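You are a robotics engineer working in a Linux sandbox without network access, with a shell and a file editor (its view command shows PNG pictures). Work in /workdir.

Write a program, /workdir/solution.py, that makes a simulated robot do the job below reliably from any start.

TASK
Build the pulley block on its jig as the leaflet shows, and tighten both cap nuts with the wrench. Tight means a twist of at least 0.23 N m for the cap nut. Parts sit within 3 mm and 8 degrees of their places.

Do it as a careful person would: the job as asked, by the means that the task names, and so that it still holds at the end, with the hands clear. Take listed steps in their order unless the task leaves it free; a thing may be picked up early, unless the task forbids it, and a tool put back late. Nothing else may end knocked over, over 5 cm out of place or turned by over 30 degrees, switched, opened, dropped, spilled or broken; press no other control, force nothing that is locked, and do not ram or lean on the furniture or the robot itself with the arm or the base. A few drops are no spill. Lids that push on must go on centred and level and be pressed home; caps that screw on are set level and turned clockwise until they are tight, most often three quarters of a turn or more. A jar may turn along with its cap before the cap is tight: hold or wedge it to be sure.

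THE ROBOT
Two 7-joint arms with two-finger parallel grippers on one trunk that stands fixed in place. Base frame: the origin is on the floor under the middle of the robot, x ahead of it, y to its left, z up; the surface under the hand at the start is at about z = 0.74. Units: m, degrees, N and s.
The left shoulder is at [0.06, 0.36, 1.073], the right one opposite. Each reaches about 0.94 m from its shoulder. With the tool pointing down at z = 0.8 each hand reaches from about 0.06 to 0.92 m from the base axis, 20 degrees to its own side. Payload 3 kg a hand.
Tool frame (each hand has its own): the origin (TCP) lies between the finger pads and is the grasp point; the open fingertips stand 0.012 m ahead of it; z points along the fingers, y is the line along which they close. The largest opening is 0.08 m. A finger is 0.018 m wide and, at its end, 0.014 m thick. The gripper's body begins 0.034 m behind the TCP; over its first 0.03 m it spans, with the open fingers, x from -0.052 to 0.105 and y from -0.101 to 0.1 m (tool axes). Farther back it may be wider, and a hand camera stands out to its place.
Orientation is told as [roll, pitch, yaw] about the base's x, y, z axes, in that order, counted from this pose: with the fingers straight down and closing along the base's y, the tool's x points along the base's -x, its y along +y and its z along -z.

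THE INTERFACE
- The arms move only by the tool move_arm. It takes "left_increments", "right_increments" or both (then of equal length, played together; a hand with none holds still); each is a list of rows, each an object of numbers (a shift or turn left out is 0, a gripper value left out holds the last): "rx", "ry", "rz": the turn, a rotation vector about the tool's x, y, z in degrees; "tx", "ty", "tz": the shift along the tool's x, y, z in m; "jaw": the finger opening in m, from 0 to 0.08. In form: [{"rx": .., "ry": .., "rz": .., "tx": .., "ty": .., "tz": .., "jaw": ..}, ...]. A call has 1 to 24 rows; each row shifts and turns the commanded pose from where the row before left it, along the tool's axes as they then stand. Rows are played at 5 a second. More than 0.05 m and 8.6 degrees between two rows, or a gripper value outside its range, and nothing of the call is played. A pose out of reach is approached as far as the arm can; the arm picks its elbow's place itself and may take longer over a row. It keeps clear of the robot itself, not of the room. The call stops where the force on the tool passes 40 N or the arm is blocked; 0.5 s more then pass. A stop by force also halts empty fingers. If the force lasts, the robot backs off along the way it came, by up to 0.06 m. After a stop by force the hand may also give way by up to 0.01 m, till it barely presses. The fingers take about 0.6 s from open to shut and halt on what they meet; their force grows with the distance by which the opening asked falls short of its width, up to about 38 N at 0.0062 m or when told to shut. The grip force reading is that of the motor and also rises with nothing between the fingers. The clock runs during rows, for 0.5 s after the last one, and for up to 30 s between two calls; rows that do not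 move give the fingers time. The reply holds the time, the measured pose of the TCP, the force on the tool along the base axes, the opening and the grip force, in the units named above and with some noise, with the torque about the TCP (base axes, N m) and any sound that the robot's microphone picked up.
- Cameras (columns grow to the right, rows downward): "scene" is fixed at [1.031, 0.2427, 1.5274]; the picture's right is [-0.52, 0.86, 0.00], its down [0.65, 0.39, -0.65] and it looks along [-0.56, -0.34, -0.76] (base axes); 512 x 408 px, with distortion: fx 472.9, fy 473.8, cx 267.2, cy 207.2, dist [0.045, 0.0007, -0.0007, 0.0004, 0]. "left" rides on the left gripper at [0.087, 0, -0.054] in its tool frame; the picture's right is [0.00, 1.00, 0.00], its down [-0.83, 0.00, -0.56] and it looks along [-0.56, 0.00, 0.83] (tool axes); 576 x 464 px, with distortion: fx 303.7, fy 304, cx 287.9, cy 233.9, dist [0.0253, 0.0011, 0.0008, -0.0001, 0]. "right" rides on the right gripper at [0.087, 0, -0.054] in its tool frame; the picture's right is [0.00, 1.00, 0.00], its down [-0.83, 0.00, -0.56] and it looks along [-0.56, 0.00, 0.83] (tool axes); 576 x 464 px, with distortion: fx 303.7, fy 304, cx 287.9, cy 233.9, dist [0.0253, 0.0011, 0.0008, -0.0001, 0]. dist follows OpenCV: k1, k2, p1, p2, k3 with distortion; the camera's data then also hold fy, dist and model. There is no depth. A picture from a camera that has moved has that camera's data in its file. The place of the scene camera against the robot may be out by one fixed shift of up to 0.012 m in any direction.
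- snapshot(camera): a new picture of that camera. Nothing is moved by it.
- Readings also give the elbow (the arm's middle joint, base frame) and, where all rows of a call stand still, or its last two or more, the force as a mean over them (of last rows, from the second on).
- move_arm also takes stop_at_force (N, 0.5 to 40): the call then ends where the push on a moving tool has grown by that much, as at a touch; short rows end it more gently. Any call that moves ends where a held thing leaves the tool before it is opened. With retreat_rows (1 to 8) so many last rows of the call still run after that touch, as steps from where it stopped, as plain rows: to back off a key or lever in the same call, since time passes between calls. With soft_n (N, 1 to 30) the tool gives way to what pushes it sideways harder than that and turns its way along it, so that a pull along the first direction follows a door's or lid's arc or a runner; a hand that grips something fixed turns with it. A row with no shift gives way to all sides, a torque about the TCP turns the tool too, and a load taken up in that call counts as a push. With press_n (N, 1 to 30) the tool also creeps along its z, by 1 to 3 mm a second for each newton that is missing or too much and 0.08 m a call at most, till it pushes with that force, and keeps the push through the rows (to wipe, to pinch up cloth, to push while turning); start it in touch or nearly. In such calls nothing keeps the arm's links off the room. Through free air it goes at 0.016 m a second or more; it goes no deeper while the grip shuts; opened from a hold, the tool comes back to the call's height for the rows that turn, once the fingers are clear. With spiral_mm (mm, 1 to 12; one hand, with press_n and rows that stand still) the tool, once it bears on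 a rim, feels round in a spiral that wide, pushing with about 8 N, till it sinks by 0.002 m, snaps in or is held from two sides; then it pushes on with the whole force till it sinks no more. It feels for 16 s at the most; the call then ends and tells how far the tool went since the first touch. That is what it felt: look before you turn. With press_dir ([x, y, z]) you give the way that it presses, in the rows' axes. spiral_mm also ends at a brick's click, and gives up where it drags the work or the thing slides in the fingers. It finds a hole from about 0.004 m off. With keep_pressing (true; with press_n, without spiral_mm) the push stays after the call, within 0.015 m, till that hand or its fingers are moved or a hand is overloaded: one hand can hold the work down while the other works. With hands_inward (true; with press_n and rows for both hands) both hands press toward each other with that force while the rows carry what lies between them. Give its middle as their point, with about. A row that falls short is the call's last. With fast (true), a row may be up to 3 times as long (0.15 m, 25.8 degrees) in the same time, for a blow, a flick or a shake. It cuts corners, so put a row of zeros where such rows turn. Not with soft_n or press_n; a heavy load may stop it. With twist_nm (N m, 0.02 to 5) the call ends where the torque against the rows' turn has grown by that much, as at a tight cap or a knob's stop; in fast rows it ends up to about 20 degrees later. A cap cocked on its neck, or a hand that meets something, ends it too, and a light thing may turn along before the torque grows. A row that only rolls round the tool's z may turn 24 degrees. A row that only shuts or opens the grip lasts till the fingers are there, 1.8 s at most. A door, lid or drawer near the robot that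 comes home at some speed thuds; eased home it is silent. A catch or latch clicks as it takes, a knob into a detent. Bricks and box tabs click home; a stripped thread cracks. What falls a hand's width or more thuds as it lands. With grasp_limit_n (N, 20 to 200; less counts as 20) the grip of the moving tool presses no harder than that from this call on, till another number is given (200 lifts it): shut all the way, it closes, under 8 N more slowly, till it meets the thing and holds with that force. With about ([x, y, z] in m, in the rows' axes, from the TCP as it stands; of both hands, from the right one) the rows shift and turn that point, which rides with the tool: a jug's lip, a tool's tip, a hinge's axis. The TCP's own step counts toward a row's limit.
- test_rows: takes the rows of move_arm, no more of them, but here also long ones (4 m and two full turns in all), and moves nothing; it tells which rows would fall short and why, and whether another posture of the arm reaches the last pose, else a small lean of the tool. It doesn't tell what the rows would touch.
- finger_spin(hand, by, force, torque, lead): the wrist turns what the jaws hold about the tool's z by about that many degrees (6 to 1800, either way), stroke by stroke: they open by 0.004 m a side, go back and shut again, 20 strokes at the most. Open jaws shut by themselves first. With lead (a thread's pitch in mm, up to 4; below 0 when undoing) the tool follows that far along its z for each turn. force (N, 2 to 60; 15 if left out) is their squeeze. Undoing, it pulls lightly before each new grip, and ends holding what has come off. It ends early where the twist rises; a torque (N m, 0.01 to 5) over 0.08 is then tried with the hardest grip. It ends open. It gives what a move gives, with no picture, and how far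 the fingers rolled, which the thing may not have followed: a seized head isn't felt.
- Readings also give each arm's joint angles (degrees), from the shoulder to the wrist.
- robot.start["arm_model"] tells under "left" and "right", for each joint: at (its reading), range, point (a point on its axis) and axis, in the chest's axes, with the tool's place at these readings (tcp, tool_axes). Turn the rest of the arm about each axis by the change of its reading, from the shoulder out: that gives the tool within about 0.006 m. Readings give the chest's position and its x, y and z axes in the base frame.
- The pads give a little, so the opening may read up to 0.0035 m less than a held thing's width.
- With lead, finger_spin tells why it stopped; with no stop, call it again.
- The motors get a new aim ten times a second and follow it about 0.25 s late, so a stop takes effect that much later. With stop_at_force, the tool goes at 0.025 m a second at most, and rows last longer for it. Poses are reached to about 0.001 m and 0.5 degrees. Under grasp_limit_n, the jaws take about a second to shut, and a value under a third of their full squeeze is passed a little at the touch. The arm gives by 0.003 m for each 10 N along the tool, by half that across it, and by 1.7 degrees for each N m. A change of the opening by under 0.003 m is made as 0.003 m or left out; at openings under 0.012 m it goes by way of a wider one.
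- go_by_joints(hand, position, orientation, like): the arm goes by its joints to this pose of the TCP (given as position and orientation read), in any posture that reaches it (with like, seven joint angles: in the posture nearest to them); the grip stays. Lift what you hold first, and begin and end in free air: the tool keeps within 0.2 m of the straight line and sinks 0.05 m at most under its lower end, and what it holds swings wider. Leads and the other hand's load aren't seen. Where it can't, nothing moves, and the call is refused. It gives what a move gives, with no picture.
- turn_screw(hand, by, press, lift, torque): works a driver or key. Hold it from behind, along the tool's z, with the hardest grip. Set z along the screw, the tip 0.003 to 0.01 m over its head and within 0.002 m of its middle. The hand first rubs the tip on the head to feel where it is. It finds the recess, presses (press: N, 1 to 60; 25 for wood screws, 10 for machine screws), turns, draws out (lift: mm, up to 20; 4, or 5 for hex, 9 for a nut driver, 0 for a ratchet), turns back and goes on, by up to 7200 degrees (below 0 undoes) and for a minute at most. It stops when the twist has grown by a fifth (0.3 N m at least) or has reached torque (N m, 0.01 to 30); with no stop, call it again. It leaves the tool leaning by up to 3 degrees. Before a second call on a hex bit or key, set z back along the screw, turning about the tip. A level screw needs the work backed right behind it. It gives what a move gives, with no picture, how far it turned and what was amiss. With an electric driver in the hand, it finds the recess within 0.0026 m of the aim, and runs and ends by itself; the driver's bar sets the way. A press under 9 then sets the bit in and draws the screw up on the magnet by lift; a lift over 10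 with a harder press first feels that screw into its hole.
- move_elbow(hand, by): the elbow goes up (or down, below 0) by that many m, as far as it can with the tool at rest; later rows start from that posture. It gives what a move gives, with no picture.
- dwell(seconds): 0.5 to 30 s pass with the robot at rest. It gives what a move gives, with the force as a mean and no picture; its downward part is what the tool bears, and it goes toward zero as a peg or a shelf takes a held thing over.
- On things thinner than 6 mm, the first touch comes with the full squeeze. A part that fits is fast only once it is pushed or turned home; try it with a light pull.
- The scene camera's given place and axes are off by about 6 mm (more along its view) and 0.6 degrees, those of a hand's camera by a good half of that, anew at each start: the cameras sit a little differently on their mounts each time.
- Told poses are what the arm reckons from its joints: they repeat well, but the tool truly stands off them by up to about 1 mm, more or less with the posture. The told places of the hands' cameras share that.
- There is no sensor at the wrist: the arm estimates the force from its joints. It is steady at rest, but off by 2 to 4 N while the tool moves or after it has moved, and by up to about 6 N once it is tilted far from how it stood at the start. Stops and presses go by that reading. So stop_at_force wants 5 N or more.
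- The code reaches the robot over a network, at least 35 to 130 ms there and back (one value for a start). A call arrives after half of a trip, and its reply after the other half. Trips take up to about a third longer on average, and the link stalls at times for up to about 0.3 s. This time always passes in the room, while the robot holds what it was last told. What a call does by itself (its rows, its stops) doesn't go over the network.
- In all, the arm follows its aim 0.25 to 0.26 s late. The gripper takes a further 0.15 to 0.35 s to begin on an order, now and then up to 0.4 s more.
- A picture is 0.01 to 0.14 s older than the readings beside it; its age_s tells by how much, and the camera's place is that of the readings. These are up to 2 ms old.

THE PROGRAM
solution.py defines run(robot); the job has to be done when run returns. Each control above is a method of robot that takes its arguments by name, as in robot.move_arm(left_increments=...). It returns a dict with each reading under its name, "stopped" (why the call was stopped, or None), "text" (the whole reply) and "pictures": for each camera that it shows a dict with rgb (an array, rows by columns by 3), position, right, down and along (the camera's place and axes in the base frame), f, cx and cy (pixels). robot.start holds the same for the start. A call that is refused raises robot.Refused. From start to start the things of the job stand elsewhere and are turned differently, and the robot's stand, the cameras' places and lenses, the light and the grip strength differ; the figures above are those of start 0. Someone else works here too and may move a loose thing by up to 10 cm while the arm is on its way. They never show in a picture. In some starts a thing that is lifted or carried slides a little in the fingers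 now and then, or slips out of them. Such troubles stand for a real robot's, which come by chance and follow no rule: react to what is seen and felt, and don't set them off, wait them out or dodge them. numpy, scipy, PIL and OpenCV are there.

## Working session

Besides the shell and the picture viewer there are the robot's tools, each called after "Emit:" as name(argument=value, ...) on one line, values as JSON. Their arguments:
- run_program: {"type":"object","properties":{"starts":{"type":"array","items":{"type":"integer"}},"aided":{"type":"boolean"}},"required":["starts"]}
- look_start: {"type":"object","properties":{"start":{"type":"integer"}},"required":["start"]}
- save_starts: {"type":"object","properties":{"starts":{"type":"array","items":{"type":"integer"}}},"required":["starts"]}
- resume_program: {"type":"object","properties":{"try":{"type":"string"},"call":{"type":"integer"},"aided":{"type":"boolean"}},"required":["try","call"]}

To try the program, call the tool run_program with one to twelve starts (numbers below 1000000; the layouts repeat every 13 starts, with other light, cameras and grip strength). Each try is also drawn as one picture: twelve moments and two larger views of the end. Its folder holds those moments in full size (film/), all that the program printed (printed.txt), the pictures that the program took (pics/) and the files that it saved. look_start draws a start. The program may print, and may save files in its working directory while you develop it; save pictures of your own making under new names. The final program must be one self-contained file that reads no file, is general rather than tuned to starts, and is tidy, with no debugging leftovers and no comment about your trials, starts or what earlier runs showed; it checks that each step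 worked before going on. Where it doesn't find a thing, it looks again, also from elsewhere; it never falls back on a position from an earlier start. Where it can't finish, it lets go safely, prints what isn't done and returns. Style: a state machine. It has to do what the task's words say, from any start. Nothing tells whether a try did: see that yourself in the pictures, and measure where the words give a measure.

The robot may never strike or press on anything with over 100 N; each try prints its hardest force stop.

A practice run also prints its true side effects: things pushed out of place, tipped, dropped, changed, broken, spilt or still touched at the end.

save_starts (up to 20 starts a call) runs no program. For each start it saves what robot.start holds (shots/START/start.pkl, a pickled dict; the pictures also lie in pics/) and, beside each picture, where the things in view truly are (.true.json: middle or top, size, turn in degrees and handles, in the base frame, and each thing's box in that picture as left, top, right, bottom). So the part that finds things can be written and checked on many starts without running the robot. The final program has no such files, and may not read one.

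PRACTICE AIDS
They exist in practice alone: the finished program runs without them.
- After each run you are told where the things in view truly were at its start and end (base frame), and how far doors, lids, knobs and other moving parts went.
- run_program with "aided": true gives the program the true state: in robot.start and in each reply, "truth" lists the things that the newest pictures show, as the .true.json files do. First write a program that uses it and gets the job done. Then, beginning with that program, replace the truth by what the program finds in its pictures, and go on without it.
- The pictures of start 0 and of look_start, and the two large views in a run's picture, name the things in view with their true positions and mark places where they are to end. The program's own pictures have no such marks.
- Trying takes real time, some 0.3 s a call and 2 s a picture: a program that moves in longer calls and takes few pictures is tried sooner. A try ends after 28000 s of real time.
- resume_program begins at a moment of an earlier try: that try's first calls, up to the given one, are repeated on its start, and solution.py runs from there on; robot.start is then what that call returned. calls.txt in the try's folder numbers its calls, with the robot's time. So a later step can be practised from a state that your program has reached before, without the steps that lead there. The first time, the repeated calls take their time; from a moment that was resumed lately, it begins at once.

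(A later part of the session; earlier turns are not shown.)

```bash
cd /workdir && cat dev/hook.py dev/res.py dev/x1.py dev/mk.sh dev/sv.py dev/lib.py; cat /tmp/p.py
```

```text
# ---- dev hook ----
import pickle as _pk, time as _tm, traceback as _tb
_log = open('log.txt', 'w'); _n = [0]; _tag = ['']; _calls = [0]; _job = [None]; _truth = [None]; _t = [0]
def LOG(*a):
    with np.printoptions(precision=2, suppress=True, linewidth=200):
        print(*[round(float(x), 2) if isinstance(x, (float, np.floating)) else x for x in a], file=_log, flush=True)
def P6(T):
    return None if T is None else '(%.1f %.1f %.1f y%.1f t%.1f)' % (*(T[:3, 3] * 1000 - [0, 0, 740]), heading(T[:, 0]), tilt_of(T))
def D6(a, b): return step_between(a, b) * [1e3, 1e3, 1e3, 1, 1, 1]
_View_init = View.__init__
def _vinit(self, picture, camera, tool=None, opening=None):
    _View_init(self, picture, camera, tool, opening); self.n = _n[0]
    p = {k: v for k, v in picture.items() if k != 'rgb'}
    p['png'] = cv2.imencode('.png', np.asarray(picture['rgb']))[1]
    j = _job[0]
    _pk.dump(dict(pic=p, camera=camera, tool=tool, opening=opening, tag=_tag[0], truth=_truth[0], hold=j.hold, part=j.part and (j.part.kind.name, j.part.pose),
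                  jig=j.bench and j.bench.jig, mounted=j.bench and [(q.kind.name, q.pose) for q in j.bench.mounted], loose=j.bench and [(q.kind.name, q.pose) for q in j.bench.loose]), open('v%03d.pkl' % _n[0], 'wb')); _n[0] += 1
View.__init__ = _vinit
class _Robot:
    def __init__(s, r): s._r = r
    def __getattr__(s, k):
        f = getattr(s._r, k)
        if k in ('start', 'Refused'): return f
        def g(**kw):
            r = f(**kw); _calls[0] += 1; _t[0] = r.get('time_s', _t[0])
            if k == 'snapshot': _truth[0] = r.get('truth')
            odd = [l for l in r['text'].split('\n') if l and not l.startswith(('left_', 'right_', 'chest', 'time_s', 'stops so', 'left joints', 'right joints', 'picture'))]
            if odd and k != 'snapshot': LOG('      !', _calls[0], k, {a: b for a, b in kw.items() if 'incr' not in a}, ' | '.join(odd)[:330])
            return r
        return g
def _true(kind, p):
    c = [t for t in _truth[0] or [] if kind.name.split()[-1] in t['name']]
    if not c: return ''
    t = min(c, key=lambda t: np.linalg.norm(np.array(t['centre']) - p))
    return 'true%s y%s t%s' % (np.round((np.array(t['centre']) - p) * 1e3).astype(int).tolist(), t.get('yaw'), t.get('tilt'))
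def _wrap(name, say):
    f = globals()[name]
    def g(*a, **k):
        r = f(*a, **k); say(r, *a, **k); return r
    globals()[name] = g
_wrap('calibrate', lambda r, v, j: LOG('   cal', D6(CAMERA_MOUNT, r[0]), P6(r[1]), r[2]))
_wrap('find_in_hand', lambda r, v, kind, hold, *a: LOG('   hand v%d' % v.n, D6(EYE, inverse(r[0]) @ hold @ EYE)[3:], 'mid', (apply(inverse(r[0]), kind.centre) - apply(inverse(hold), kind.centre)) * 1e3, 'sh', r[1], 'w', v.opening * 1e3, _true(kind, apply(v.tool @ inverse(r[0]), kind.centre))))
_wrap('find_on_stud', lambda r, v, kind, seat, *a: LOG('   stud v%d' % v[-1].n, D6(seat, r[0]), 'sh', r[1], _true(kind, apply(r[0], kind.centre))))
_wrap('sightings', lambda r, m, kind, *a: _tag[0] == 'inspect' and LOG('   seen v%d' % m.views[-1].n, [(P6(p.pose), _true(kind, p.middle)) for p in r]))
_wrap('refine', lambda r, v, kind, pose, *a: _tag[0] in ('pick', 'put_back') and LOG('   refine v%d' % v[-1].n, (r[0][:3, 3] - pose[:3, 3]) * 1e3, D6(pose, r[0])[3:], 'sh', r[1], _true(kind, apply(r[0], kind.centre))))
_feel = Arm.feel
def _f(self, *a):
    r = _feel(self, *a); LOG('   feel short', r * 1e3, P6(self.tool), np.array(self.read('wrist_force'))); return r
Arm.feel = _f
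def _state(name):
    f = getattr(Job, name)
    def g(self):
        _tag[0] = name; _job[0] = self; t = _tm.process_time()
        if name not in ('choose', 'plan', 'carry'): LOG(name.upper(), self.part.kind.name if self.part else '', 'call', _calls[0], 't%d' % _t[0], 'v%d' % _n[0])
        if name == 'choose' and self.bench and self.hold is None and self.steps:
            b = self.bench
            _pk.dump(dict(jig=b.jig, leaflet=b.leaflet, top=b.top, ground=b.ground, light=b.rails, parts=[(p.kind.name, p.pose) for p in b.loose], mounted=[(p.kind.name, p.pose) for p in b.mounted],
                          arms=[(a.side, a.mount, a.jig) for a in self.arms], arm=self.arm.side, steps=len(self.steps), nuts={k: b.mounted.index(v) for k, v in self.nuts.items()}, home=self.wrench_home), open('c%04d.pkl' % _calls[0], 'wb'))
        try: r = f(self)
        except Exception as e:
            LOG('   EXC', repr(e), '' if isinstance(e, Hindered) else _tb.format_exc()); raise
        if name == 'plan' and self.inspected: LOG('   plan', self.way and (self.way.arm.side, P6(self.way.tool), round(self.way.cost, 1), self.way.firm), 'clearing' * self.clearing)
        if name == 'survey': LOG('   loose', [(p.kind.name[-4:], *np.round(p.middle[:2] * 1e3).astype(int).tolist()) for p in self.bench.loose])
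        if _tm.process_time() - t > 25: LOG('   cpu', _tm.process_time() - t)
        return r
    setattr(Job, name, g)
for _s in State: _state(_s.name.lower())
def run(robot):
    Job(_Robot(robot)).run()


import glob as _glob
_KN = {k.name: k for k in KINDS}
def restore(robot, run, c, v=None):
    """A Job as it was at the CHOOSE at call c; with v, holding what view v holds."""
    d = _glob.glob('/workdir/runs/%s*' % run)[0]; s = _pk.load(open(d + '/c%04d.pkl' % c, 'rb'))
    st = robot.start
    if 'arm_model' not in st: st['arm_model'] = _pk.load(open('/workdir/shots/0/start.pkl', 'rb'))['arm_model']
    j = Job(_Robot(robot)); _job[0] = j
    b = j.bench = Bench(s['jig'], s['leaflet']); b.top, b.ground, b.rails = s['top'], s['ground'], s['light']
    b.loose = [Part(_KN[n], p) for n, p in s['parts']]; b.mounted = [Part(_KN[n], p) for n, p in s['mounted']]
    for a, (side, mount, jig) in zip(j.arms, s['arms']):
        a.mount, a.jig = mount, jig
        if side == s['arm']: j.arm = a
    j.steps = list(STEPS[len(STEPS) - s['steps']:]); j.nuts = {k: b.mounted[i] for k, i in s['nuts'].items()}; j.wrench_home = s['home']; j.surveys = 1
    if v is not None:
        w = _pk.load(open(d + '/v%03d.pkl' % v, 'rb')); kind = _KN[w['part'][0]]
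        j.arm = min(j.arms, key=lambda a: -np.linalg.norm(a.tool[:3, 3] - a.home[:3, 3])); b.move_jig(j.arm.jig)
        j.part = min((p for p in b.loose if p.kind is kind), key=lambda p: apart(p.pose, w['part'][1])); b.loose.remove(j.part); j.part.pose = w['part'][1]
        j.hold = w['hold']; j.way = Pick(j.arm, j.arm.tool, kind.grips[0], True, 0)
        if kind is wrench and j.wrench_home is None: j.wrench_home = j.part.pose
    return j
def run(robot):
    j = restore(robot, '015', 456, 139); arm = j.arm; step = j.steps[0]
    _, ring, _ = j.placings(j.target(step))[0]
    j.travel(shift(z=24 * MM) @ ring @ j.hold); j.see_hold()
    def see(tag):
        v = arm.look(); j.hold, _ = find_in_hand(v, wrench, j.hold)
        W = locate([v], WRENCH, v.tool @ inverse(j.hold), 0, [MM, MM, MM, 2, 3, 1], v.tool[:3, :3])[0]; j.hold = inverse(W) @ v.tool
        LOG('TRY', tag, 'v%d' % v.n, D6(ring, W), 'F', np.array(arm.read('wrist_force')), [(t['yaw'], t['tilt']) for t in _truth[0] if 'wrench' in t['name'] or 'nut' in t['name']]); return W
    R = ring @ shift(-0.4 * MM, -0.4 * MM)
    for k in range(3):
        arm.settle(shift(z=15 * MM) @ R @ j.hold); see('over')
        poses = [shift(z=(12 - 2.5 * n / 22) * MM) @ R @ turn(z=30 * (n // 2)) @ shift(0.9 * MM * (-1) ** n) @ turn(z=-30 * (n // 2) + 2 * np.sin(n * 0.9)) @ j.hold for n in range(21)]
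        arm.follow(poses + [shift(z=9.5 * MM) @ R @ j.hold]); W = see('wiggled')
        if W[2, 3] - ring[2, 3] < 11.5 * MM: break
    h = j.hold
    for z in (6, 3, 0):
        arm.slide(shift(z=z * MM) @ R @ h, pace=MM); see(z)
    h = j.hold
    for d in ((1.5, 0), (-1.5, 0), (0, 1.5), (0, -1.5), (0, 0)):
        arm.slide(R @ shift(d[0] * MM, d[1] * MM) @ h); see(d)
    for a in (4, 8, 12, 0, -4, -8, -12):
        arm.slide(R @ turn(z=a) @ h); see(a)
#!/bin/bash
cd /workdir; cat src/[a-z]_*.py dev/hook.py $1 > solution.py; python -m py_compile solution.py
exec(open('/workdir/dev/lib.py').read())
KN={k.name:k for k in KINDS}
def lv(run,n):
    f=glob.glob('/workdir/runs/%s*/v%03d.pkl'%(run,n))[0]; v=load_v(f); v.d=pickle.load(open(f,'rb')); return v
if __name__=='__main__':
    run=sys.argv[1]; ims=[]
    for n in sys.argv[2:]:
        v=lv(run,int(n)); im=v.rgb.astype(np.uint8)[::-1,::-1].copy(); cv2.putText(im,n+' '+v.tag,(5,20),0,0.6,(0,255,0),2); ims.append(im)
    sheet(ims,W=576*min(3,len(ims)))
"""Loads the source parts for offline work."""
import glob, pickle, json, sys, time
for _f in sorted(glob.glob('/workdir/src/[a-y]_*.py')):
    exec(compile(open(_f).read(), _f, 'exec'))
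def read_tool(rd,h):
    return pose_of(Rotation.from_euler('xyz',rd[h+'_orientation'],degrees=True).as_matrix()@np.diag([-1.,1,-1]), rd[h+'_position'])
def overlay(view, bodies, f=3, box=None, screens=None, pad=25):
    px=[visible_edges(view,s,p,view.fingers() if screens is None else screens)[1] for s,p in bodies]
    allp=np.vstack(px)
    if box is None:
        if not len(allp): return np.zeros((10,10,3),np.uint8)
        lo=np.maximum(allp.min(0)-pad,0).astype(int); hi=np.minimum(allp.max(0)+pad,view.size).astype(int)
    else: lo,hi=np.array(box[:2]),np.array(box[2:])
    im=cv2.resize(view.rgb[lo[1]:hi[1],lo[0]:hi[0]].astype(np.uint8),None,fx=f,fy=f,interpolation=cv2.INTER_CUBIC)
    cols=[(0,255,0),(0,255,255),(255,0,255),(255,255,255),(60,120,255)]
    for k,p in enumerate(px):
        for q in p: cv2.circle(im,tuple(np.round(((q-lo+0.5)*f-0.5)*16).astype(int).tolist()),int(16*(1.0 if f>=2 else 0.6)),cols[k%5],-1,cv2.LINE_AA,4)
    return im[::-1,::-1]
def sheet(ims, path='/tmp/b.png', W=1700):
    rows=[];cur=[];w=0
    for im in ims:
        im=im[:,:W]
        if w+im.shape[1]>W: rows.append(cur);cur=[];w=0
        cur.append(im);w+=im.shape[1]
    rows.append(cur); out=[]
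    for r in rows:
        h=max(i.shape[0] for i in r); o=np.zeros((h,W,3),np.uint8);x=0
        for i in r: o[:i.shape[0],x:x+i.shape[1]]=i; x+=i.shape[1]
        out.append(o)
    cv2.imwrite(path,np.vstack(out)[:,:,::-1])
NOMINAL = pose_of(np.column_stack([[0,1,0],[-0.82708,0,-0.56208],[-0.56208,0,0.82708]]), (0.0875,0,-0.054))
def load_run4(mount):
    import re
    V=[]
    for l in open('/workdir/runs/004_start0/printed.txt'):
        m=re.match(r'v(\d+) \S+ (\[.*?\]) (\[.*?\])',l)
        if m:
            p=pickle.load(open('/workdir/runs/004_start0/v%02d.pkl'%int(m[1]),'rb'))['pic']
            tool=pose_of(told_camera(p)[:3,:3]@NOMINAL[:3,:3].T, eval(m[2]))
            V.append(View(p,tool@mount,tool,0.08))
    return V
np.set_printoptions(precision=4,suppress=True,linewidth=160)
def topdown(v,x0,x1,y0,y1,z,res=0.25e-3,T=EYE,grid=0.01):
    xs=np.arange(x0,x1,res); ys=np.arange(y1,y0,-res)
    P=np.stack([*np.meshgrid(xs,ys),np.full((len(ys),len(xs)),z)],-1)
    im=cv2.remap(v.rgb,v.project(apply(T,P)).astype(np.float32),None,cv2.INTER_CUBIC).clip(0,255).astype(np.uint8)
    if grid:
        for x in np.arange(np.ceil(x0/grid)*grid,x1,grid):
            for y in np.arange(np.ceil(y0/grid)*grid,y1,grid):
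                c=(int(round((x-x0)/res)),int(round((y1-y)/res))); cv2.circle(im,c,1,(0,255,0),-1)
            cv2.putText(im,'%d'%round(x*1000),(int((x-x0)/res)-10,10),0,0.33,(0,255,255))
        for y in np.arange(np.ceil(y0/grid)*grid,y1,grid): cv2.putText(im,'%d'%round(y*1000),(0,int((y1-y)/res)+3),0,0.33,(0,255,255))
    return im
from scipy.optimize import least_squares
def fit_shape(build, p0, sig, V, spans=(6,4,3,2,2), verbose=True):
    """build(p dict) -> (list of (shape,pose), mount or None)"""
    names=list(p0); x=np.array([p0[k] for k in names],float); x0=x.copy(); sg=np.array([sig.get(k,sig.get('*',1.0)) for k in names])
    def allpts(x):
        bodies,mount=build(dict(zip(names,x))); out=[]
        for v,eye in zip(V,eyes):
            cam=v.camera if mount is None else v.tool@mount
            for s,p in bodies:
                p=p(v) if callable(p) else p
                pts,ways=s.edges(apply(inverse(p),eye)); out.append((v,cam,s,p,pts,ways))
        return out
    for span in spans:
        bodies,mount=build(dict(zip(names,x)))
        if mount is not None:
            for v in V: v.camera=v.tool@mount
        eyes=[v.camera[:3,3].copy() for v in V]
        meas=[]
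        for v,cam,s,p,pts,ways in allpts(x):
            P=apply(p,pts); px=v.project(P); runs=v.project(apply(p,pts+ways*MM))-px
            keep=v.inside(px)&(np.linalg.norm(runs,axis=1)>0.1)
            others=[(s2,p2(v) if callable(p2) else p2) for s2,p2 in bodies]
            keep[keep]=~hidden(P[keep],cam[:3,3],others+([] if callable(bodies[0][1]) else v.fingers()))
            if not keep.any(): meas.append((keep,np.zeros((0,2)),np.zeros(0),np.zeros(0))); continue
            n=unit(runs[keep,::-1]*[1,-1]); off,cl=nearest_edges(v,px[keep],n,span)
            meas.append((keep,n,(px[keep]*n).sum(1)+off,cl))
        def res(x):
            r=[]
            for (v,cam,s,p,pts,ways),(k,n,a,c) in zip(allpts(x),meas):
                r.append((v.pixels(apply(inverse(cam)@p,pts[k]))*n).sum(1)-a if len(k)==len(pts) else np.full(len(a),np.nan))
            return np.concatenate(r)
        r=res(x); cl=np.concatenate([m[3] for m in meas]); J=[]
        for i in range(len(x)):
            e=np.zeros(len(x)); e[i]=1e-4
            d=(res(x+e)-r)/1e-4
            if not np.isfinite(d).all() or abs(d).max()>100: d=(r-res(x-e))/1e-4
            J.append(np.where(np.isfinite(d)&(abs(d)<100),d,0))
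        J=np.array(J).T; st=np.zeros(len(x))
        for wd in (span,span/2,span/3,span/4):
            w=cl/(1+((r+J@st)/wd)**2)**2
            H=J.T*w@J+np.diag(1/sg**2)
            st=-np.linalg.solve(H,J.T@(w*r)+(x-x0)/sg**2)
        x=x+st
    if verbose: print({k:round(float(a),2) for k,a in zip(names,x)}, 'share %.2f'%np.mean(cl*np.exp(-.5*(r+J@st)**2)), 'rms %.2f'%np.sqrt((w*(r+J@st)**2).sum()/w.sum()))
    return dict(zip(names,x))
def load_view(f,mount=NOMINAL):
    d=pickle.load(open(f,'rb')); p=d['pic']; h=d['hand']
    tool=pose_of(told_camera(p)[:3,:3]@NOMINAL[:3,:3].T, d['rd'][h+'_position'])
    return View(p,tool@mount,tool,d['rd'][h+'_width'])

def colour_image(v):
    c=v.colours; im=np.zeros_like(v.rgb)
    for k,col in (('wood',(60,40,0)),('grey',(90,90,160)),('pale',(255,255,255)),('dark',(0,200,255)),('yellow',(255,220,0)),('red',(255,0,0))):
        im=im*(1-c[k][...,None])+c[k][...,None]*np.array(col)
    return im.astype(np.uint8)

def load_v(f):
    d=pickle.load(open(f,'rb')); p=dict(d['pic']); p['rgb']=cv2.imdecode(p.pop('png'),1)
    v=View(p,d['camera'],d['tool'],d['opening']); v.tag=d['tag']; v.truth=d['truth']; v.picture=p; return v
def survey_dir(s): return glob.glob('/workdir/runs/01[23]_start%d'%s)[0]
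def load_survey(s):
    d=survey_dir(s); V=[load_v(f) for f in sorted(glob.glob(d+'/v*.pkl'))]
    st=pickle.load(open(d+'/state.pkl','rb')) if s!=11 else dict(jig=shift(.7807,-.111,.74)@turn(z=-89.9),leaflet=shift(.902,-.186,.74)@turn(z=-85.8))
    return V,st
def truth_of(V):
    T={}
    for v in V:
        for t in v.truth or []: T[(t['name'],)+tuple(np.round(t['centre'],3))]=t
    return list(T.values())
def P6(T):
    return '(%.1f %.1f %.1f y%.1f t%.1f)' % (*(T[:3, 3] * 1000 - [0, 0, 740]), heading(T[:, 0]), tilt_of(T))
exec(open('/workdir/dev/lib.py').read())
KN={k.name:k for k in KINDS}
def load_bench(s):
    b=pickle.load(open('/tmp/bench%d.pkl'%s,'rb')); rd=pickle.load(open('/workdir/shots/%d/start.pkl'%s,'rb'))
    arms=[Arm(None,x,rd) for x in ('left','right')]
    B=Bench(b['jig'],b['leaflet']); B.ground=b['ground']; B.top=b['top']; B.rails=b['light']; B.loose=[Part(KN[n],p) for n,p in b['parts']]
    for p in B.loose: p.pose[2,3]+=max(TABLE-apply(p.pose,p.kind.shape.hull)[:,2].min(),0)
    return B,arms
SEQ=[(sleeve,-1,23.5),(sheave,-1,23.5),(disc,-1,40.5),(sheave,-1,43.5),(collar,1,23.5),(hook,1,35.5),(collar,1,48.5),(plate,0,60.5),(nut,-1,73.5),(nut,1,73.5)]
def desc(w): return '%s lean%.0f c%.1f'%(w.arm.side[0],180-tilt_of(w.tool),w.cost)
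def plan(B,arms,part,T):
    t0=time.time(); rel=B.relief(without=part)
    w=direct_pick(picks(arms,part,B,T.firm),part,T,rel)
    if w:
        e=placings(w.arm,inverse(part.pose)@w.tool,w.grip.width,T,rel)[0]
        return '%s>%.1f+%.0f'%(desc(w),e[0],e[2]*1e3)+(' %.0fs'%(time.time()-t0) if time.time()-t0>4 else '')
    W=picks(arms,part,B,False)
    for w in W[:4]:
        p=stopover(w.arm,arms,part,inverse(part.pose)@w.tool,w.grip.width,T,B)
        if p is not None: return 'STAGE %s w%.0f %s %.0fs'%(desc(w),w.grip.width*1e3,P6(p),time.time()-t0)
    return 'NONE %d %s'%(len(W),P6(part.pose))
if __name__=='__main__':
  for s in map(int,sys.argv[1:]):
    B,arms=load_bench(s); out=[]
    for kind,x,z in SEQ:
        c=[p for p in B.loose if p.kind is kind]
        if not c: out.append(kind.name+' missing'); continue
        part=c[0]; seat=B.jig@shift(x*STUD_SPAN,0,z*MM)
        T=Target(seat@kind.twins,MM if kind is nut else max(4*MM,(52-z)*MM),True)
        out.append(kind.name[-4:]+' '+plan(B,arms,part,T)); B.loose.remove(part); B.mounted.append(Part(kind,shift(z=-9*MM*(kind is nut))@seat))
    part=[p for p in B.loose if p.kind is wrench][0]
    for n in B.mounted[-2:]:
        T=Target(shift(z=8*MM)@n.pose@wrench.twins,0.5*MM,True,(0,-25,-50),WRENCH.hull[WRENCH.hull[:,0]>0.03])
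        out.append('wr '+plan(B,arms,part,T))
    print(s,' | '.join(out),flush=True)
```

View /workdir/start0/pics/000_scene.png

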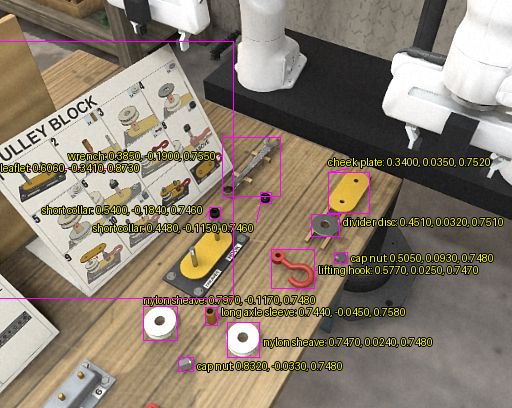

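```bash
cd /workdir && cat runs/017_start1/log.txt | cut -c1-220; ls runs/017_start1 runs/015_start1 | head -60; grep -n "" runs/015_start1/log.txt | sed -n '1,60p' | cut -c1-200
```

```text
   hand v0 [0.02 0.02 0.11] mid [-0.   -0.24  0.04] sh 0.51 w 16.9 true[1, -2, -1] y-157.0 t2
   hand v1 [ 0.26  0.4  -0.1 ] mid [-0.05  0.02 -0.22] sh 0.6 w 16.9 true[1, -2, -2] y-156.0 t2
TRY over v1 [-0.43 -0.42 15.38 -0.79  0.54 -0.11] F [ 0.4 -0.4 -1. ] [(111.0, 0), (146.0, 0), (-156.0, 2)]
   hand v2 [0.2  0.91 0.01] mid [-0.07 -0.11 -0.24] sh 0.58 w 16.9 true[1, -2, -2] y-157.0 t2
TRY wiggled v2 [-0.03 -0.29 11.14 -0.77  1.57 -0.14] F [ 1.2 -2.6 -0.6] [(113.0, 0), (146.0, 0), (-157.0, 2)]
   hand v3 [0.01 0.15 0.01] mid [ 0.01 -0.    0.16] sh 0.61 w 16.9 true[0, -2, 0] y-156.0 t0
TRY 6 v3 [-0.51 -0.3   5.85 -0.77 -0.02 -0.01] F [ 0.7 -3.7 -0.7] [(113.0, 0), (146.0, 0), (-156.0, 0)]
   hand v4 [-0.2  -0.05  0.02] mid [-0.01  0.01 -0.06] sh 0.63 w 16.9 true[1, -1, -1] y-156.0 t1
TRY 3 v4 [-0.2  -0.06  4.05  0.15  0.33  0.06] F [ 0.7 -4.   0.8] [(113.0, 0), (146.0, 0), (-156.0, 1)]
   hand v5 [0.06 0.12 0.09] mid [-0.02 -0.04 -0.04] sh 0.56 w 16.9 true[1, -1, -2] y-156.0 t1
TRY 0 v5 [-0.17 -0.06  0.69  0.03  0.32  0.06] F [ 1.5 -3.5  0.8] [(113.0, 0), (146.0, 0), (-156.0, 1)]
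   hand v6 [0.05 0.02 0.03] mid [-0.   -0.    0.01] sh 0.56 w 16.9 true[1, -2, -1] y-156.0 t1
TRY (1.5, 0) v6 [-0.04 -0.29 -0.39 -0.02  0.1   0.06] F [ 2.8 -3.   1.3] [(113.0, 0), (146.0, 0), (-156.0, 1)]
   hand v7 [-0.08  0.01  0.01] mid [ 0.    0.01 -0.02] sh 0.57 w 16.9 true[1, -1, -1] y-156.0 t1
TRY (-1.5, 0) v7 [-0.16 -0.33 -0.5   0.01  0.02  0.04] F [ 0.4 -3.6  0.6] [(114.0, 0), (146.0, 0), (-156.0, 1)]
   hand v8 [-0.07  0.    0.01] mid [ 0.01 -0.02  0.01] sh 0.58 w 16.9 true[1, -2, -1] y-156.0 t1
TRY (0, 1.5) v8 [-0.45 -0.32 -0.32  0.08 -0.15  0.29] F [-1.1 -2.  -0.6] [(114.0, 0), (146.0, 0), (-156.0, 1)]
   hand v9 [ 0.05 -0.02  0.  ] mid [-0.    0.03 -0.02] sh 0.57 w 16.9 true[1, -1, -1] y-157.0 t1
TRY (0, -1.5) v9 [-0.22 -0.25 -0.19  0.05 -0.31 -0.59] F [ 0.8 -4.8 -1.5] [(113.0, 0), (146.0, 0), (-157.0, 1)]
   hand v10 [0.02 0.01 0.03] mid [-0.   -0.02  0.03] sh 0.57 w 16.9 true[1, -2, -1] y-157.0 t0
TRY (0, 0) v10 [-0.16 -0.28 -0.   -0.53  0.11 -0.21] F [ 0.1 -4.2 -0.9] [(113.0, 0), (146.0, 0), (-157.0, 0)]
   hand v11 [ 0.03 -0.12  0.01] mid [-0.02  0.02 -0.15] sh 0.56 w 16.9 true[1, -1, -1] y-152.0 t1
TRY 4 v11 [-0.14 -0.09 -0.15  0.43 -0.21  4.1 ] F [-1.9 -2.8  0.3] [(117.0, 0), (146.0, 0), (-152.0, 1)]
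   hand v12 [ 0.04 -0.06  0.14] mid [-0.01 -0.1  -0.06] sh 0.53 w 16.9 true[1, -2, -2] y-149.0 t0
TRY 8 v12 [-0.35 -0.33  0.04 -0.05 -0.29  7.79] F [-1.3 -5.9  0.1] [(121.0, 0), (146.0, 0), (-149.0, 0)]
   hand v13 [ 0.03 -0.03  0.  ] mid [-0.01  0.01 -0.05] sh 0.52 w 16.9 true[1, -1, -1] y-144.0 t1
TRY 12 v13 [-0.33 -0.24  0.03  0.36 -0.45 11.9 ] F [-1.8 -3.6  0.4] [(125.0, 0), (146.0, 0), (-144.0, 1)]
   hand v14 [-0.02  0.29 -0.24] mid [-0.34  0.16  0.35] sh 0.55 w 16.9 true[1, -2, -2] y-157.0 t0
TRY 0 v14 [-0.33 -0.16 -0.17 -0.14 -0.22 -0.33] F [-0.9 -6.1 -3.3] [(114.0, 0), (146.0, 0), (-157.0, 0)]
   hand v15 [ 0. -0. -0.] mid [-0.1  -0.01  0.01] sh 0.57 w 16.9 true[1, -2, -1] y-160.0 t0
TRY -4 v15 [-0.26 -0.14  0.01 -0.1   0.09 -3.76] F [ 0.5 -6.4 -2.3] [(111.0, 0), (146.0, 0), (-160.0, 0)]
   hand v16 [0.01 0.06 0.08] mid [ 0.01 -0.04  0.08] sh 0.55 w 16.9 true[1, -2, -1] y-165.0 t0
TRY -8 v16 [-0.15 -0.09  0.04  0.    0.13 -8.26] F [ 0.9 -6.7 -2. ] [(108.0, 0), (146.0, 0), (-165.0, 0)]
   hand v17 [ 0.   -0.02  0.  ] mid [-0.01  0.01 -0.03] sh 0.57 w 16.9 true[0, -2, -1] y-169.0 t0
TRY -12 v17 [ -0.03   0.05   0.04  -0.03   0.02 -12.17] F [ 2.6 -6.8 -2.7] [(104.0, 0), (146.0, 0), (-169.0, 0)]
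runs/015_start1:
c0040.pkl
c0072.pkl
c0103.pkl
c0135.pkl
c0167.pkl
c0196.pkl
c0228.pkl
c0266.pkl
c0283.pkl
c0317.pkl
c0350.pkl
c0406.pkl
c0456.pkl
c0657.pkl
c0673.pkl
c0689.pkl
c0705.pkl
c0721.pkl
c0737.pkl
c0761.pkl
c0778.pkl
calls.txt
film.png
log.txt
printed.txt
solution.py
v000.pkl
v001.pkl
v002.pkl
v003.pkl
v004.pkl
v005.pkl
v006.pkl
v007.pkl
v008.pkl
v009.pkl
v010.pkl
v011.pkl
v012.pkl
v013.pkl
v014.pkl
v015.pkl
v016.pkl
v017.pkl
v018.pkl
v019.pkl
v020.pkl
v021.pkl
v022.pkl
v023.pkl
v024.pkl
v025.pkl
v026.pkl
v027.pkl
v028.pkl
v029.pkl
v030.pkl
v031.pkl
v032.pkl
1:PREPARE  call 0 t0 v0
2:   cal [ 2.66 -5.57 10.8  -0.14  0.28 -0.09] (640.0 -130.3 0.0 y180.0 t0.0) 0.78
3:   cal [-0.84 -1.94  1.65  0.19  0.08  0.15] (640.2 -130.3 0.0 y-180.0 t0.0) 0.79
4:SURVEY  call 24 t57 v9
5:   loose [('late', 340, 35), ('ench', 384, -189), ('hook', 416, -97), ('eave', 628, -55), ('eave', 749, 10), ('disc', 502, 0), ('eeve', 876, -52), ('llar', 675, -233), ('llar', 546, -226), (' nut', 
6:INSPECT sleeve call 40 t86 v17
7:   seen v19 [('(875.4 -52.6 0.4 y0.0 t0.3)', 'true[0, 0, -1] y-159.0 t0')]
8:   plan ('right', '(873.1 -53.3 29.7 y15.0 t150.0)', np.float64(2.1), np.True_) 
9:PICK sleeve call 47 t122 v20
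10:   refine v20 [ 0.39 -0.07 -0.01] [-0.02  0.06 -0.  ] sh 0.54 true[-1, 0, -1] y-159.0 t0
11:   feel short 0.57 (873.2 -53.4 29.8 y14.7 t150.0) [-1.5 -1.8 -1.1]
12:   hand v21 [ 0.03 -0.44 -0.01] mid [ 0.62 -0.2   0.14] sh 0.49 w 17.2 true[0, 0, -1] y-159.0 t0
13:MOUNT sleeve call 57 t137 v22
14:   hand v22 [ 0.04 -0.06  0.04] mid [-0.91 -0.04  0.71] sh 0.54 w 17.2 true[-1, 0, 1] y21.0 t1
15:      ! 63 move_arm {'stop_at_force': 6.5} stopped in row 24 (right hand): the force on the tool changed by as much as was asked; the commanded pose now lies on the row's line, as far along as the 
16:   feel short 7.75 (678.3 -129.6 61.7 y-165.3 t149.3) [ 4.1 -0.2 -0.9]
17:      ! 64 move_arm {'press_n': 8, 'spiral_mm': 3, 'press_dir': [np.float64(-0.5105429179116056), np.float64(-0.003001444548732961), np.float64(0.8598470330825849)]} the right tool went since the f
18:   feel short 0.05 (678.3 -129.5 54.0 y-165.4 t149.1) [ 1.6 -1.1 -0.3]
19:   hand v23 [-0.   -0.52 -0.  ] mid [ 1.37  0.08 -1.05] sh 0.52 w 16.9 true[1, 0, 0] y20.0 t0
20:CHECK sleeve call 68 t164 v24
21:   stud v25 [ 0.37 -0.08  0.81 -0.26 -0.63 -0.  ] sh 0.67 true[0, 0, -1] y20.0 t0
22:INSPECT sheave call 72 t173 v26
23:   seen v28 [('(627.5 -54.8 0.0 y-0.0 t0.1)', 'true[0, 0, 0] y159.0 t0')]
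24:   plan ('right', '(627.5 -54.8 21.5 y135.0 t180.0)', np.float64(1.3), np.True_) 
25:PICK sheave call 79 t189 v29
26:   refine v29 [ 0.1  -0.06  0.05] [-0.08 -0.1   0.  ] sh 0.81 true[-1, 0, 0] y159.0 t0
27:   feel short 0.77 (627.4 -54.6 21.8 y135.1 t180.0) [0.6 0.8 0.4]
28:   hand v30 [ 0.04 -0.21  0.01] mid [-0.14 -0.1  -0.01] sh 0.78 w 54.6 true[-1, 0, 0] y159.0 t0
29:MOUNT sheave call 88 t206 v31
30:   hand v31 [0.08 0.05 0.08] mid [0.02 0.01 0.06] sh 0.64 w 54.3 true[0, 0, 0] y-23.0 t1
31:      ! 96 move_arm {'stop_at_force': 6.5} stopped in row 24 (right hand): the force on the tool changed by as much as was asked; the commanded pose now lies on the row's line, as far along as the 
32:   feel short -0.16 (676.6 -130.6 46.0 y-45.4 t179.6) [0.  1.3 0.7]
33:   hand v32 [-0.09 -0.19  0.09] mid [-0.01  0.05 -0.01] sh 0.79 w 54.3 true[-1, -1, 0] y-24.0 t0
34:CHECK sheave call 99 t229 v33
35:   stud v34 [-0.4   0.36  0.49 -0.05  0.33  0.  ] sh 0.65 true[-1, 0, 0] y-24.0 t0
36:INSPECT disc call 103 t239 v35
37:   seen v37 [('(502.1 0.6 6.8 y-0.2 t14.1)', 'true[0, 0, 0] y175.0 t14')]
38:   plan ('right', '(502.1 -1.0 15.4 y-90.2 t165.0)', np.float64(2.0), np.True_) 
39:PICK disc call 110 t256 v38
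40:   refine v38 [-0.11 -0.86  0.65] [ 1.43  0.3  -0.11] sh 0.68 true[0, 1, -1] y175.0 t14
41:   feel short 0.68 (502.6 -1.1 15.6 y-90.1 t164.9) [-2.3 -0.5  0.8]
42:   hand v39 [-0.99 -0.25 -0.05] mid [-0.05 -0.01  0.45] sh 0.72 w 55.6 true[-1, -1, 0] y175.0 t14
43:MOUNT disc call 120 t272 v40
44:   hand v40 [-0.3   0.02 -0.08] mid [-0.   -0.05 -0.01] sh 0.68 w 55.6 true[-1, 0, 1] y40.0 t0
45:   feel short 0.36 (677.0 -130.9 54.1 y134.9 t179.2) [-0.2 -0.8  0.8]
46:   hand v41 [-0.05  0.11 -0.05] mid [ 0.05 -0.    0.01] sh 0.71 w 55.6 true[-1, 1, 1] y40.0 t0
47:CHECK disc call 131 t293 v42
48:   stud v43 [-0.14  0.51 -0.23 -0.11 -0.2   0.  ] sh 0.71 true[-1, 1, 0] y40.0 t0
49:INSPECT sheave call 135 t302 v44
50:   seen v46 [('(748.8 9.5 0.0 y0.0 t0.1)', 'true[0, 1, 0] y-25.0 t0')]
51:   plan ('right', '(748.8 9.5 16.0 y-0.0 t180.0)', np.float64(0.2), np.True_) 
52:PICK sheave call 142 t318 v47
53:   refine v47 [0.04 0.11 0.01] [-0.04  0.07  0.  ] sh 0.86 true[0, 0, 0] y-25.0 t0
54:   feel short 0.16 (748.8 8.6 15.7 y-0.1 t179.9) [-0.2 -0.1  0.5]
55:   hand v48 [-0.05 -0.09  0.01] mid [-0.12 -0.08  0.24] sh 0.73 w 54.6 true[0, 0, 0] y-24.0 t0
56:MOUNT sheave call 152 t333 v49
57:   hand v49 [ 0.01 -0.15 -0.05] mid [-0.24  0.    0.11] sh 0.64 w 54.6 true[-1, 0, 1] y156.0 t0
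58:   feel short 0.58 (676.1 -130.7 60.1 y179.7 t179.7) [-1.6  0.   0.1]
59:   hand v50 [-0.06 -0.19 -0.08] mid [-0.    0.03 -0.03] sh 0.58 w 54.6 true[0, 0, 1] y155.0 t0
60:CHECK sheave call 163 t355 v51
```

```bash
cd /workdir && grep -n "" runs/015_start1/log.txt | sed -n '128,215p' | cut -c1-330
```

```text
128:   feel short 1.06 (640.1 -129.6 69.3 y-0.2 t179.6) [0.6 0.9 0.5]
129:   hand v107 [-0.01 -0.04 -0.  ] mid [-0.01 -0.   -0.  ] sh 0.76 w 57.7 true[0, -1, 0] y0.0 t0
130:CHECK cheek plate call 345 t748 v108
131:   stud v109 [-0.03 -0.59  0.87 -0.35 -1.21 -0.24] sh 0.75 true[0, 0, 0] y0.0 t1
132:INSPECT cap nut call 350 t760 v110
133:   seen v112 [('(582.9 44.6 8.4 y-86.1 t89.9)', 'true[0, 0, 0] y-176.0 t90')]
134:   plan ('right', '(569.9 43.7 16.5 y3.9 t142.5)', np.float64(3.1), np.True_) 
135:PICK cap nut call 357 t776 v113
136:   refine v113 [0.09 0.15 0.05] [ 0.01 -0.06  0.05] sh 0.47 true[0, 0, 0] y-176.0 t90
137:   feel short 0.3 (569.6 43.9 16.3 y3.6 t142.4) [-1.2  0.1  1.9]
138:   hand v114 [-0.08  0.01 -0.17] mid [ 1.37 -0.13 -1.16] sh 0.58 w 18.7 true[-1, 0, -2] y94.0 t90
139:MOUNT cap nut call 367 t796 v115
140:   hand v115 [-0.01 -0.07  0.12] mid [ 0.66 -0.05 -0.49] sh 0.6 w 18.7 true[-1, 1, 1] y-45.0 t0
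141:   feel short -0.21 (680.8 -135.1 87.2 y-45.4 t127.7) [ 1.3 -3.9 -1.8]
142:   hand v116 [-0.56 -0.07 -0.65] mid [ 0.28 -0.32 -0.32] sh 0.57 w 18.7 true[-2, 1, 0] y-41.0 t0
143:CHECK cap nut call 378 t814 v117
144:   stud v118 [-0.08  0.11 -1.07  0.48  0.68  4.57] sh 0.46 true[0, 0, 1] y-41.0 t0
145:SPIN cap nut call 382 t824 v119
146:   feel short -0.63 (676.3 -130.1 86.3 y-120.4 t179.6) [-1.   0.4 -0.5]
147:      ! 389 finger_spin {'hand': 'right', 'by': 1200, 'force': 15, 'torque': 0.05, 'lead': 1.5} fingers rolled: 16.0 | strokes: 2 | stopped: the twist at the wrist rose to the torque asked for
148:   stud v120 [ -0.07  -0.02   8.24  -1.11   0.69 -15.74] sh 0.47 true[0, 0, 1] y-46.0 t0
149:SPIN cap nut call 394 t859 v121
150:   feel short -0.14 (676.0 -130.2 87.1 y-120.0 t179.7) [-0.2  0.3  1.5]
151:      ! 398 finger_spin {'hand': 'right', 'by': 1200, 'force': 15, 'torque': 0.05, 'lead': 1.5} fingers rolled: 412.0 | strokes: 9
152:      ! 399 finger_spin {'hand': 'right', 'by': 1200, 'force': 15, 'torque': 0.05, 'lead': 1.5} fingers rolled: 841.0 | strokes: 7
153:      ! 400 finger_spin {'hand': 'right', 'by': 1200, 'force': 15, 'torque': 0.05, 'lead': 1.5} fingers rolled: 703.0 | strokes: 8
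154:      ! 401 finger_spin {'hand': 'right', 'by': 1200, 'force': 15, 'torque': 0.05, 'lead': 1.5} fingers rolled: 9.0 | strokes: 2 | stopped: the twist at the wrist rose to the torque asked for
155:   stud v122 [ 0.06 -0.03  0.16 -0.72  0.81 -3.44] sh 0.5 true[0, 0, 1] y146.0 t0
156:INSPECT cap nut call 406 t1102 v123
157:   seen v125 [('(552.3 101.5 8.4 y-31.0 t89.9)', 'true[0, 0, 0] y-121.0 t90'), ('(546.0 95.7 0.0 y153.7 t0.1)', 'true[1, -4, -3] y-121.0 t90')]
158:   plan ('left', '(545.3 89.9 16.3 y59.0 t135.0)', np.float64(3.7), np.True_) 
159:PICK cap nut call 416 t1126 v126
160:   refine v126 [-0.11 -0.11  0.07] [-0.03  0.1   0.02] sh 0.59 true[0, 0, 0] y-121.0 t90
161:   feel short -0.15 (545.7 90.0 15.7 y59.3 t134.9) [0.  3.1 0.6]
162:   hand v127 [ 0.04  0.18 -0.22] mid [ 0.71  0.04 -0.5 ] sh 0.61 w 18.7 true[0, 0, -1] y155.0 t90
163:MOUNT cap nut call 426 t1150 v128
164:   hand v128 [0.09 0.09 0.1 ] mid [ 0.12 -0.01 -0.06] sh 0.68 w 18.7 true[0, -1, 0] y90.0 t0
165:      ! 434 move_arm {'stop_at_force': 6.5} stopped in row 4 (left hand): the force on the tool changed by as much as was asked; the commanded pose now lies on the row's line, as far along as the tool got
166:   feel short 5.53 (605.1 -124.6 92.5 y90.3 t134.9) [-0.7  1.  -0.3]
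167:      ! 435 move_arm {'press_n': 8, 'spiral_mm': 3, 'press_dir': [np.float64(0.7083398377245289), np.float64(5.551115123125783e-17), np.float64(0.7058715706786811)]} the left tool went since the first touch: [-0.001, 0.002, -0.0056] | stopped in row 3 (left hand): it sank and bears again, or is held from two sides; the comma
168:   feel short -0.07 (604.0 -122.5 86.9 y89.9 t134.7) [-1.1 -0.6  0.2]
169:   hand v129 [0.67 0.1  1.12] mid [ 0.24  0.29 -0.11] sh 0.63 w 18.7 true[0, -1, 0] y86.0 t0
170:CHECK cap nut call 439 t1174 v130
171:   stud v131 [-0.21 -0.22 -0.49 -1.61  0.57 -3.64] sh 0.48 true[0, 0, 0] y86.0 t0
172:SPIN cap nut call 443 t1183 v132
173:   feel short -0.31 (603.7 -130.3 87.2 y90.2 t179.8) [-0.1  0.1 -0.2]
174:      ! 448 finger_spin {'hand': 'left', 'by': 1200, 'force': 15, 'torque': 0.05, 'lead': 1.5} fingers rolled: 340.0 | strokes: 11
175:      ! 449 finger_spin {'hand': 'left', 'by': 1200, 'force': 15, 'torque': 0.05, 'lead': 1.5} fingers rolled: 900.0 | strokes: 6
176:      ! 450 finger_spin {'hand': 'left', 'by': 1200, 'force': 15, 'torque': 0.05, 'lead': 1.5} fingers rolled: 721.0 | strokes: 7
177:      ! 451 finger_spin {'hand': 'left', 'by': 1200, 'force': 15, 'torque': 0.05, 'lead': 1.5} fingers rolled: 136.0 | strokes: 3 | stopped: the twist at the wrist rose to the torque asked for
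178:   stud v133 [ 0.17  0.27 -0.86  1.4  -0.84 22.34] sh 0.51 true[0, 0, 1] y111.0 t0
179:INSPECT wrench call 456 t1432 v134
180:   seen v136 [('(478.1 -190.5 14.7 y179.4 t0.3)', 'true[1, -1, 0] y-180.0 t2')]
181:   plan ('left', '(406.2 -189.7 19.4 y-0.6 t180.0)', np.float64(1.2), np.True_) 
182:PICK wrench call 463 t1448 v137
183:   refine v137 [ 0.26 -0.14  1.09] [ 0.06  0.34 -0.66] sh 0.55 true[0, -1, -1] y-180.0 t2
184:   feel short 1.14 (406.1 -190.3 20.0 y-0.5 t179.8) [ 1.  -0.8  0.6]
185:   hand v138 [ 0.03 -0.47  0.59] mid [ 0.34 -0.59 -0.81] sh 0.61 w 16.9 true[1, -2, -1] y-180.0 t2
186:FIT wrench call 473 t1469 v139
187:   hand v139 [ 0.   -0.03  0.11] mid [-0.   -0.23 -0.02] sh 0.5 w 16.9 true[1, -1, -2] y-157.0 t2
188:   feel short -0.4 (537.6 -158.4 77.0 y23.2 t179.7) [ 1.3 -1.8  0.3]
189:   hand v140 [ 1.25  9.37 -0.23] mid [-0.01  0.03  2.78] sh 0.57 w 16.9 true[1, -2, -1] y-156.0 t10
190:FIT wrench call 479 t1481 v141
191:   hand v141 [-0.16  0.19  0.04] mid [ 0.07 -0.03  0.21] sh 0.62 w 16.9 true[1, -1, -1] y-156.0 t0
192:   feel short 0.44 (538.5 -158.5 77.2 y22.9 t170.5) [ 0.5 -2.7  1.6]
193:   hand v142 [ 0.17 10.74  0.02] mid [ 2.2  -0.04  4.76] sh 0.37 w 16.9 true[0, -2, 2] y-156.0 t9
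194:FIT wrench call 488 t1495 v143
195:   hand v143 [-0.05 -0.22 -0.2 ] mid [-0.15  0.32 -0.33] sh 0.45 w 16.9 true[-1, -2, 2] y-156.0 t2
196:   feel short 1.48 (538.6 -158.0 79.0 y22.3 t160.3) [ 2.7 -0.2  1.5]
197:   hand v144 [-0.06 -0.06  0.1 ] mid [-0.01 -0.1   0.02] sh 0.12 w 16.9 true[0, -2, -1] y-156.0 t7
198:TIGHTEN wrench call 496 t1507 v145
199:   hand v145 [-0.99  2.6   0.13] mid [-11.15   0.04  -0.01] sh 0.45 w 16.9 true[8, -6, -4] y156.0 t5
200:FIT wrench call 519 t1536 v146
201:   hand v146 [-0.3  -0.17  0.26] mid [-0.15 -0.2  -0.24] sh 0.48 w 16.9 true[-10, 2, -4] y-2.0 t3
202:   feel short 0.43 (737.1 -133.3 72.5 y177.0 t157.7) [ 4.2 -0.3  3.3]
203:   hand v147 [ 0.04 -0.18 -0.01] mid [-0.29 -0.02 -0.17] sh 0.1 w 17.2 true[-11, 3, -9] y-2.0 t20
204:TIGHTEN wrench call 528 t1554 v148
205:   hand v148 [-0.79 -3.77 -0.18] mid [10.05  0.61  1.35] sh 0.2 w 17.2 true[0, 2, -4] y-59.0 t20
206:FIT wrench call 553 t1586 v149
207:   hand v149 [-0.05 -0.17 -0.13] mid [-0.13  0.17 -0.17] sh 0.15 w 17.2 true[-2, 2, -5] y0.0 t24
208:   feel short 0.31 (746.1 -130.7 78.7 y179.3 t161.7) [ 2.3 -0.5 -0.6]
209:   hand v150 [-0.38 -0.08  0.18] mid [ 0.13  0.15 -0.25] sh 0.17 w 17.2 true[-3, 1, -5] y0.0 t24
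210:TIGHTEN wrench call 561 t1600 v151
211:   hand v151 [ 0.08  0.01 -0.12] mid [ 0.01 -0.04  0.02] sh 0.17 w 17.2 true[0, 2, -5] y-57.0 t24
212:FIT wrench call 586 t1632 v152
213:   hand v152 [ 0.04  0.41 -0.38] mid [1.73 0.6  2.41] sh 0.23 w 17.2 true[-2, 1, -2] y2.0 t24
214:FIT wrench call 588 t1636 v153
215:   hand v153 [ 0.02  0.01 -0.16] mid [-0.1   0.07 -0.09] sh 0.24 w 17.2 true[-1, 1, -2] y2.0 t24
```

```bash
cd /workdir && python dev/sv.py 017 1 2 5 && cp /tmp/b.png /tmp/b1.png; cat dev/e11.py | head -60
```

```text
def run(robot):
    print({k:v for k,v in robot.start.items() if k not in ('pictures','arm_model','truth')})
```

View /tmp/b1.png

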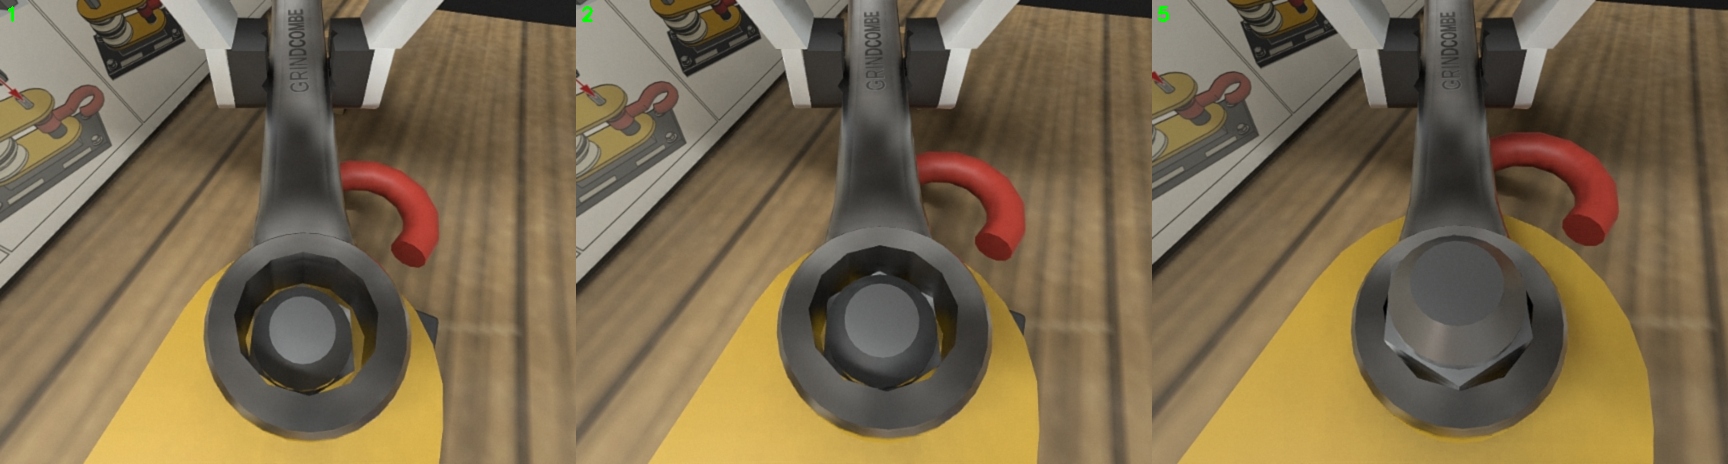

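```bash
cd /workdir && ls -lt /tmp/*.py | head -20; grep -l "bench%d" /tmp/*.py dev/*.py
```

```text
-rw-r--r-- 1 agent agent  466 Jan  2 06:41 /tmp/a.py
-rw-r--r-- 1 agent agent 2139 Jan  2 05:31 /tmp/p.py
-rw-r--r-- 1 agent agent 1478 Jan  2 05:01 /tmp/t.py
-rw-r--r-- 1 agent agent  659 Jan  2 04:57 /tmp/t2.py
/tmp/p.py
/tmp/t.py
/tmp/t2.py
```

```bash
cd /workdir && cat /tmp/t.py /tmp/a.py; cp /tmp/t.py dev/survey_test.py; cp /tmp/p.py dev/plan_test.py
```

```text
exec(open('/workdir/dev/lib.py').read())
KEY={plate:'plate',wrench:'wrench',hook:'hook',sheave:'sheave',disc:'disc',sleeve:'sleeve',collar:'collar',nut:'nut'}
for s in map(int,sys.argv[1:]):
    V,st=load_survey(s); S=[v for v in V if v.tag=='survey']; T=truth_of(V); t0=time.time()
    jig=st['jig']; m=Mosaic(S,[(JIG,jig)])
    lf=find_leaflet(m,jig)
    top=find_table(m,jig); lx,ly=in_frame(lf,m.GRID); ok=top&(ly<0)&(np.hypot(m.GRID[...,0]-.06,abs(m.GRID[...,1])-.36)<.97)
    parts=find_parts(m,[plate,wrench,hook,sheave,sheave,disc,sleeve,collar,collar,nut,nut],ok); o=[]
    for p in parts:
        d,t=min([(np.linalg.norm(p.middle[:2]-t['centre'][:2]),t) for t in T if KEY[p.kind] in t['name']]+[(9,None)],key=lambda e:e[0])
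        if d>.003 or p.kind is nut or (tilt_of(p.pose)>30): o.append('%s d%.0f t%.0f y%.0f'%(p.kind.name,d*1e3,tilt_of(p.pose),wrap(heading(p.pose[:,2])-t['yaw'])))
    lh=leaflet_heights(lf,2*MM,m); unk=(sum(w for _,w in m.layout(0.0))==0)&(in_frame(jig,m.GRID)[1]>.1); g=np.maximum(strange_heights(m,top&(leaflet_heights(lf,6*MM,m)==0),unk&(lh==0)),lh); lw=m.map('light wood',.01)
    pickle.dump(dict(jig=jig,leaflet=lf,top=top,ground=g,light=lw,parts=[(p.kind.name,p.pose) for p in parts]),open('/tmp/bench%d.pkl'%s,'wb'))
    if s==4: x,y=in_frame(jig,m.GRID); w=m.map('wood',0.0,-1.0); print([round(float(w[(abs(x-a)<.004)&(y>-.25)&(y<.05)].mean()),2) for a in np.arange(.39,.49,.01)])
    print(s,len(parts),'%.0fs'%(time.time()-t0),o)
exec(open('/workdir/dev/sv.py').read().split("if __name__")[0])
ims=[]
for n in (139,141):
    v=lv('015',n); d=v.d; hold,sh=find_in_hand(v,wrench,d['hold']); W=v.tool@inverse(hold); N=d['mounted'][-1][1]
    print(P6(W),P6(N),P6(v.camera),P6(d['jig']))
    N2,s=locate([v],NUT,N,[3*MM,3*MM,0,0,0,10],[2*MM,2*MM,0.3*MM,0,0,3],screens=[(WRENCH,W)]); print(P6(N2),s)
    ims.append(overlay(v,[(WRENCH,W),(NUT,N)],f=3,box=(150,0,430,270),screens=[]))
sheet(ims,W=1700)
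```

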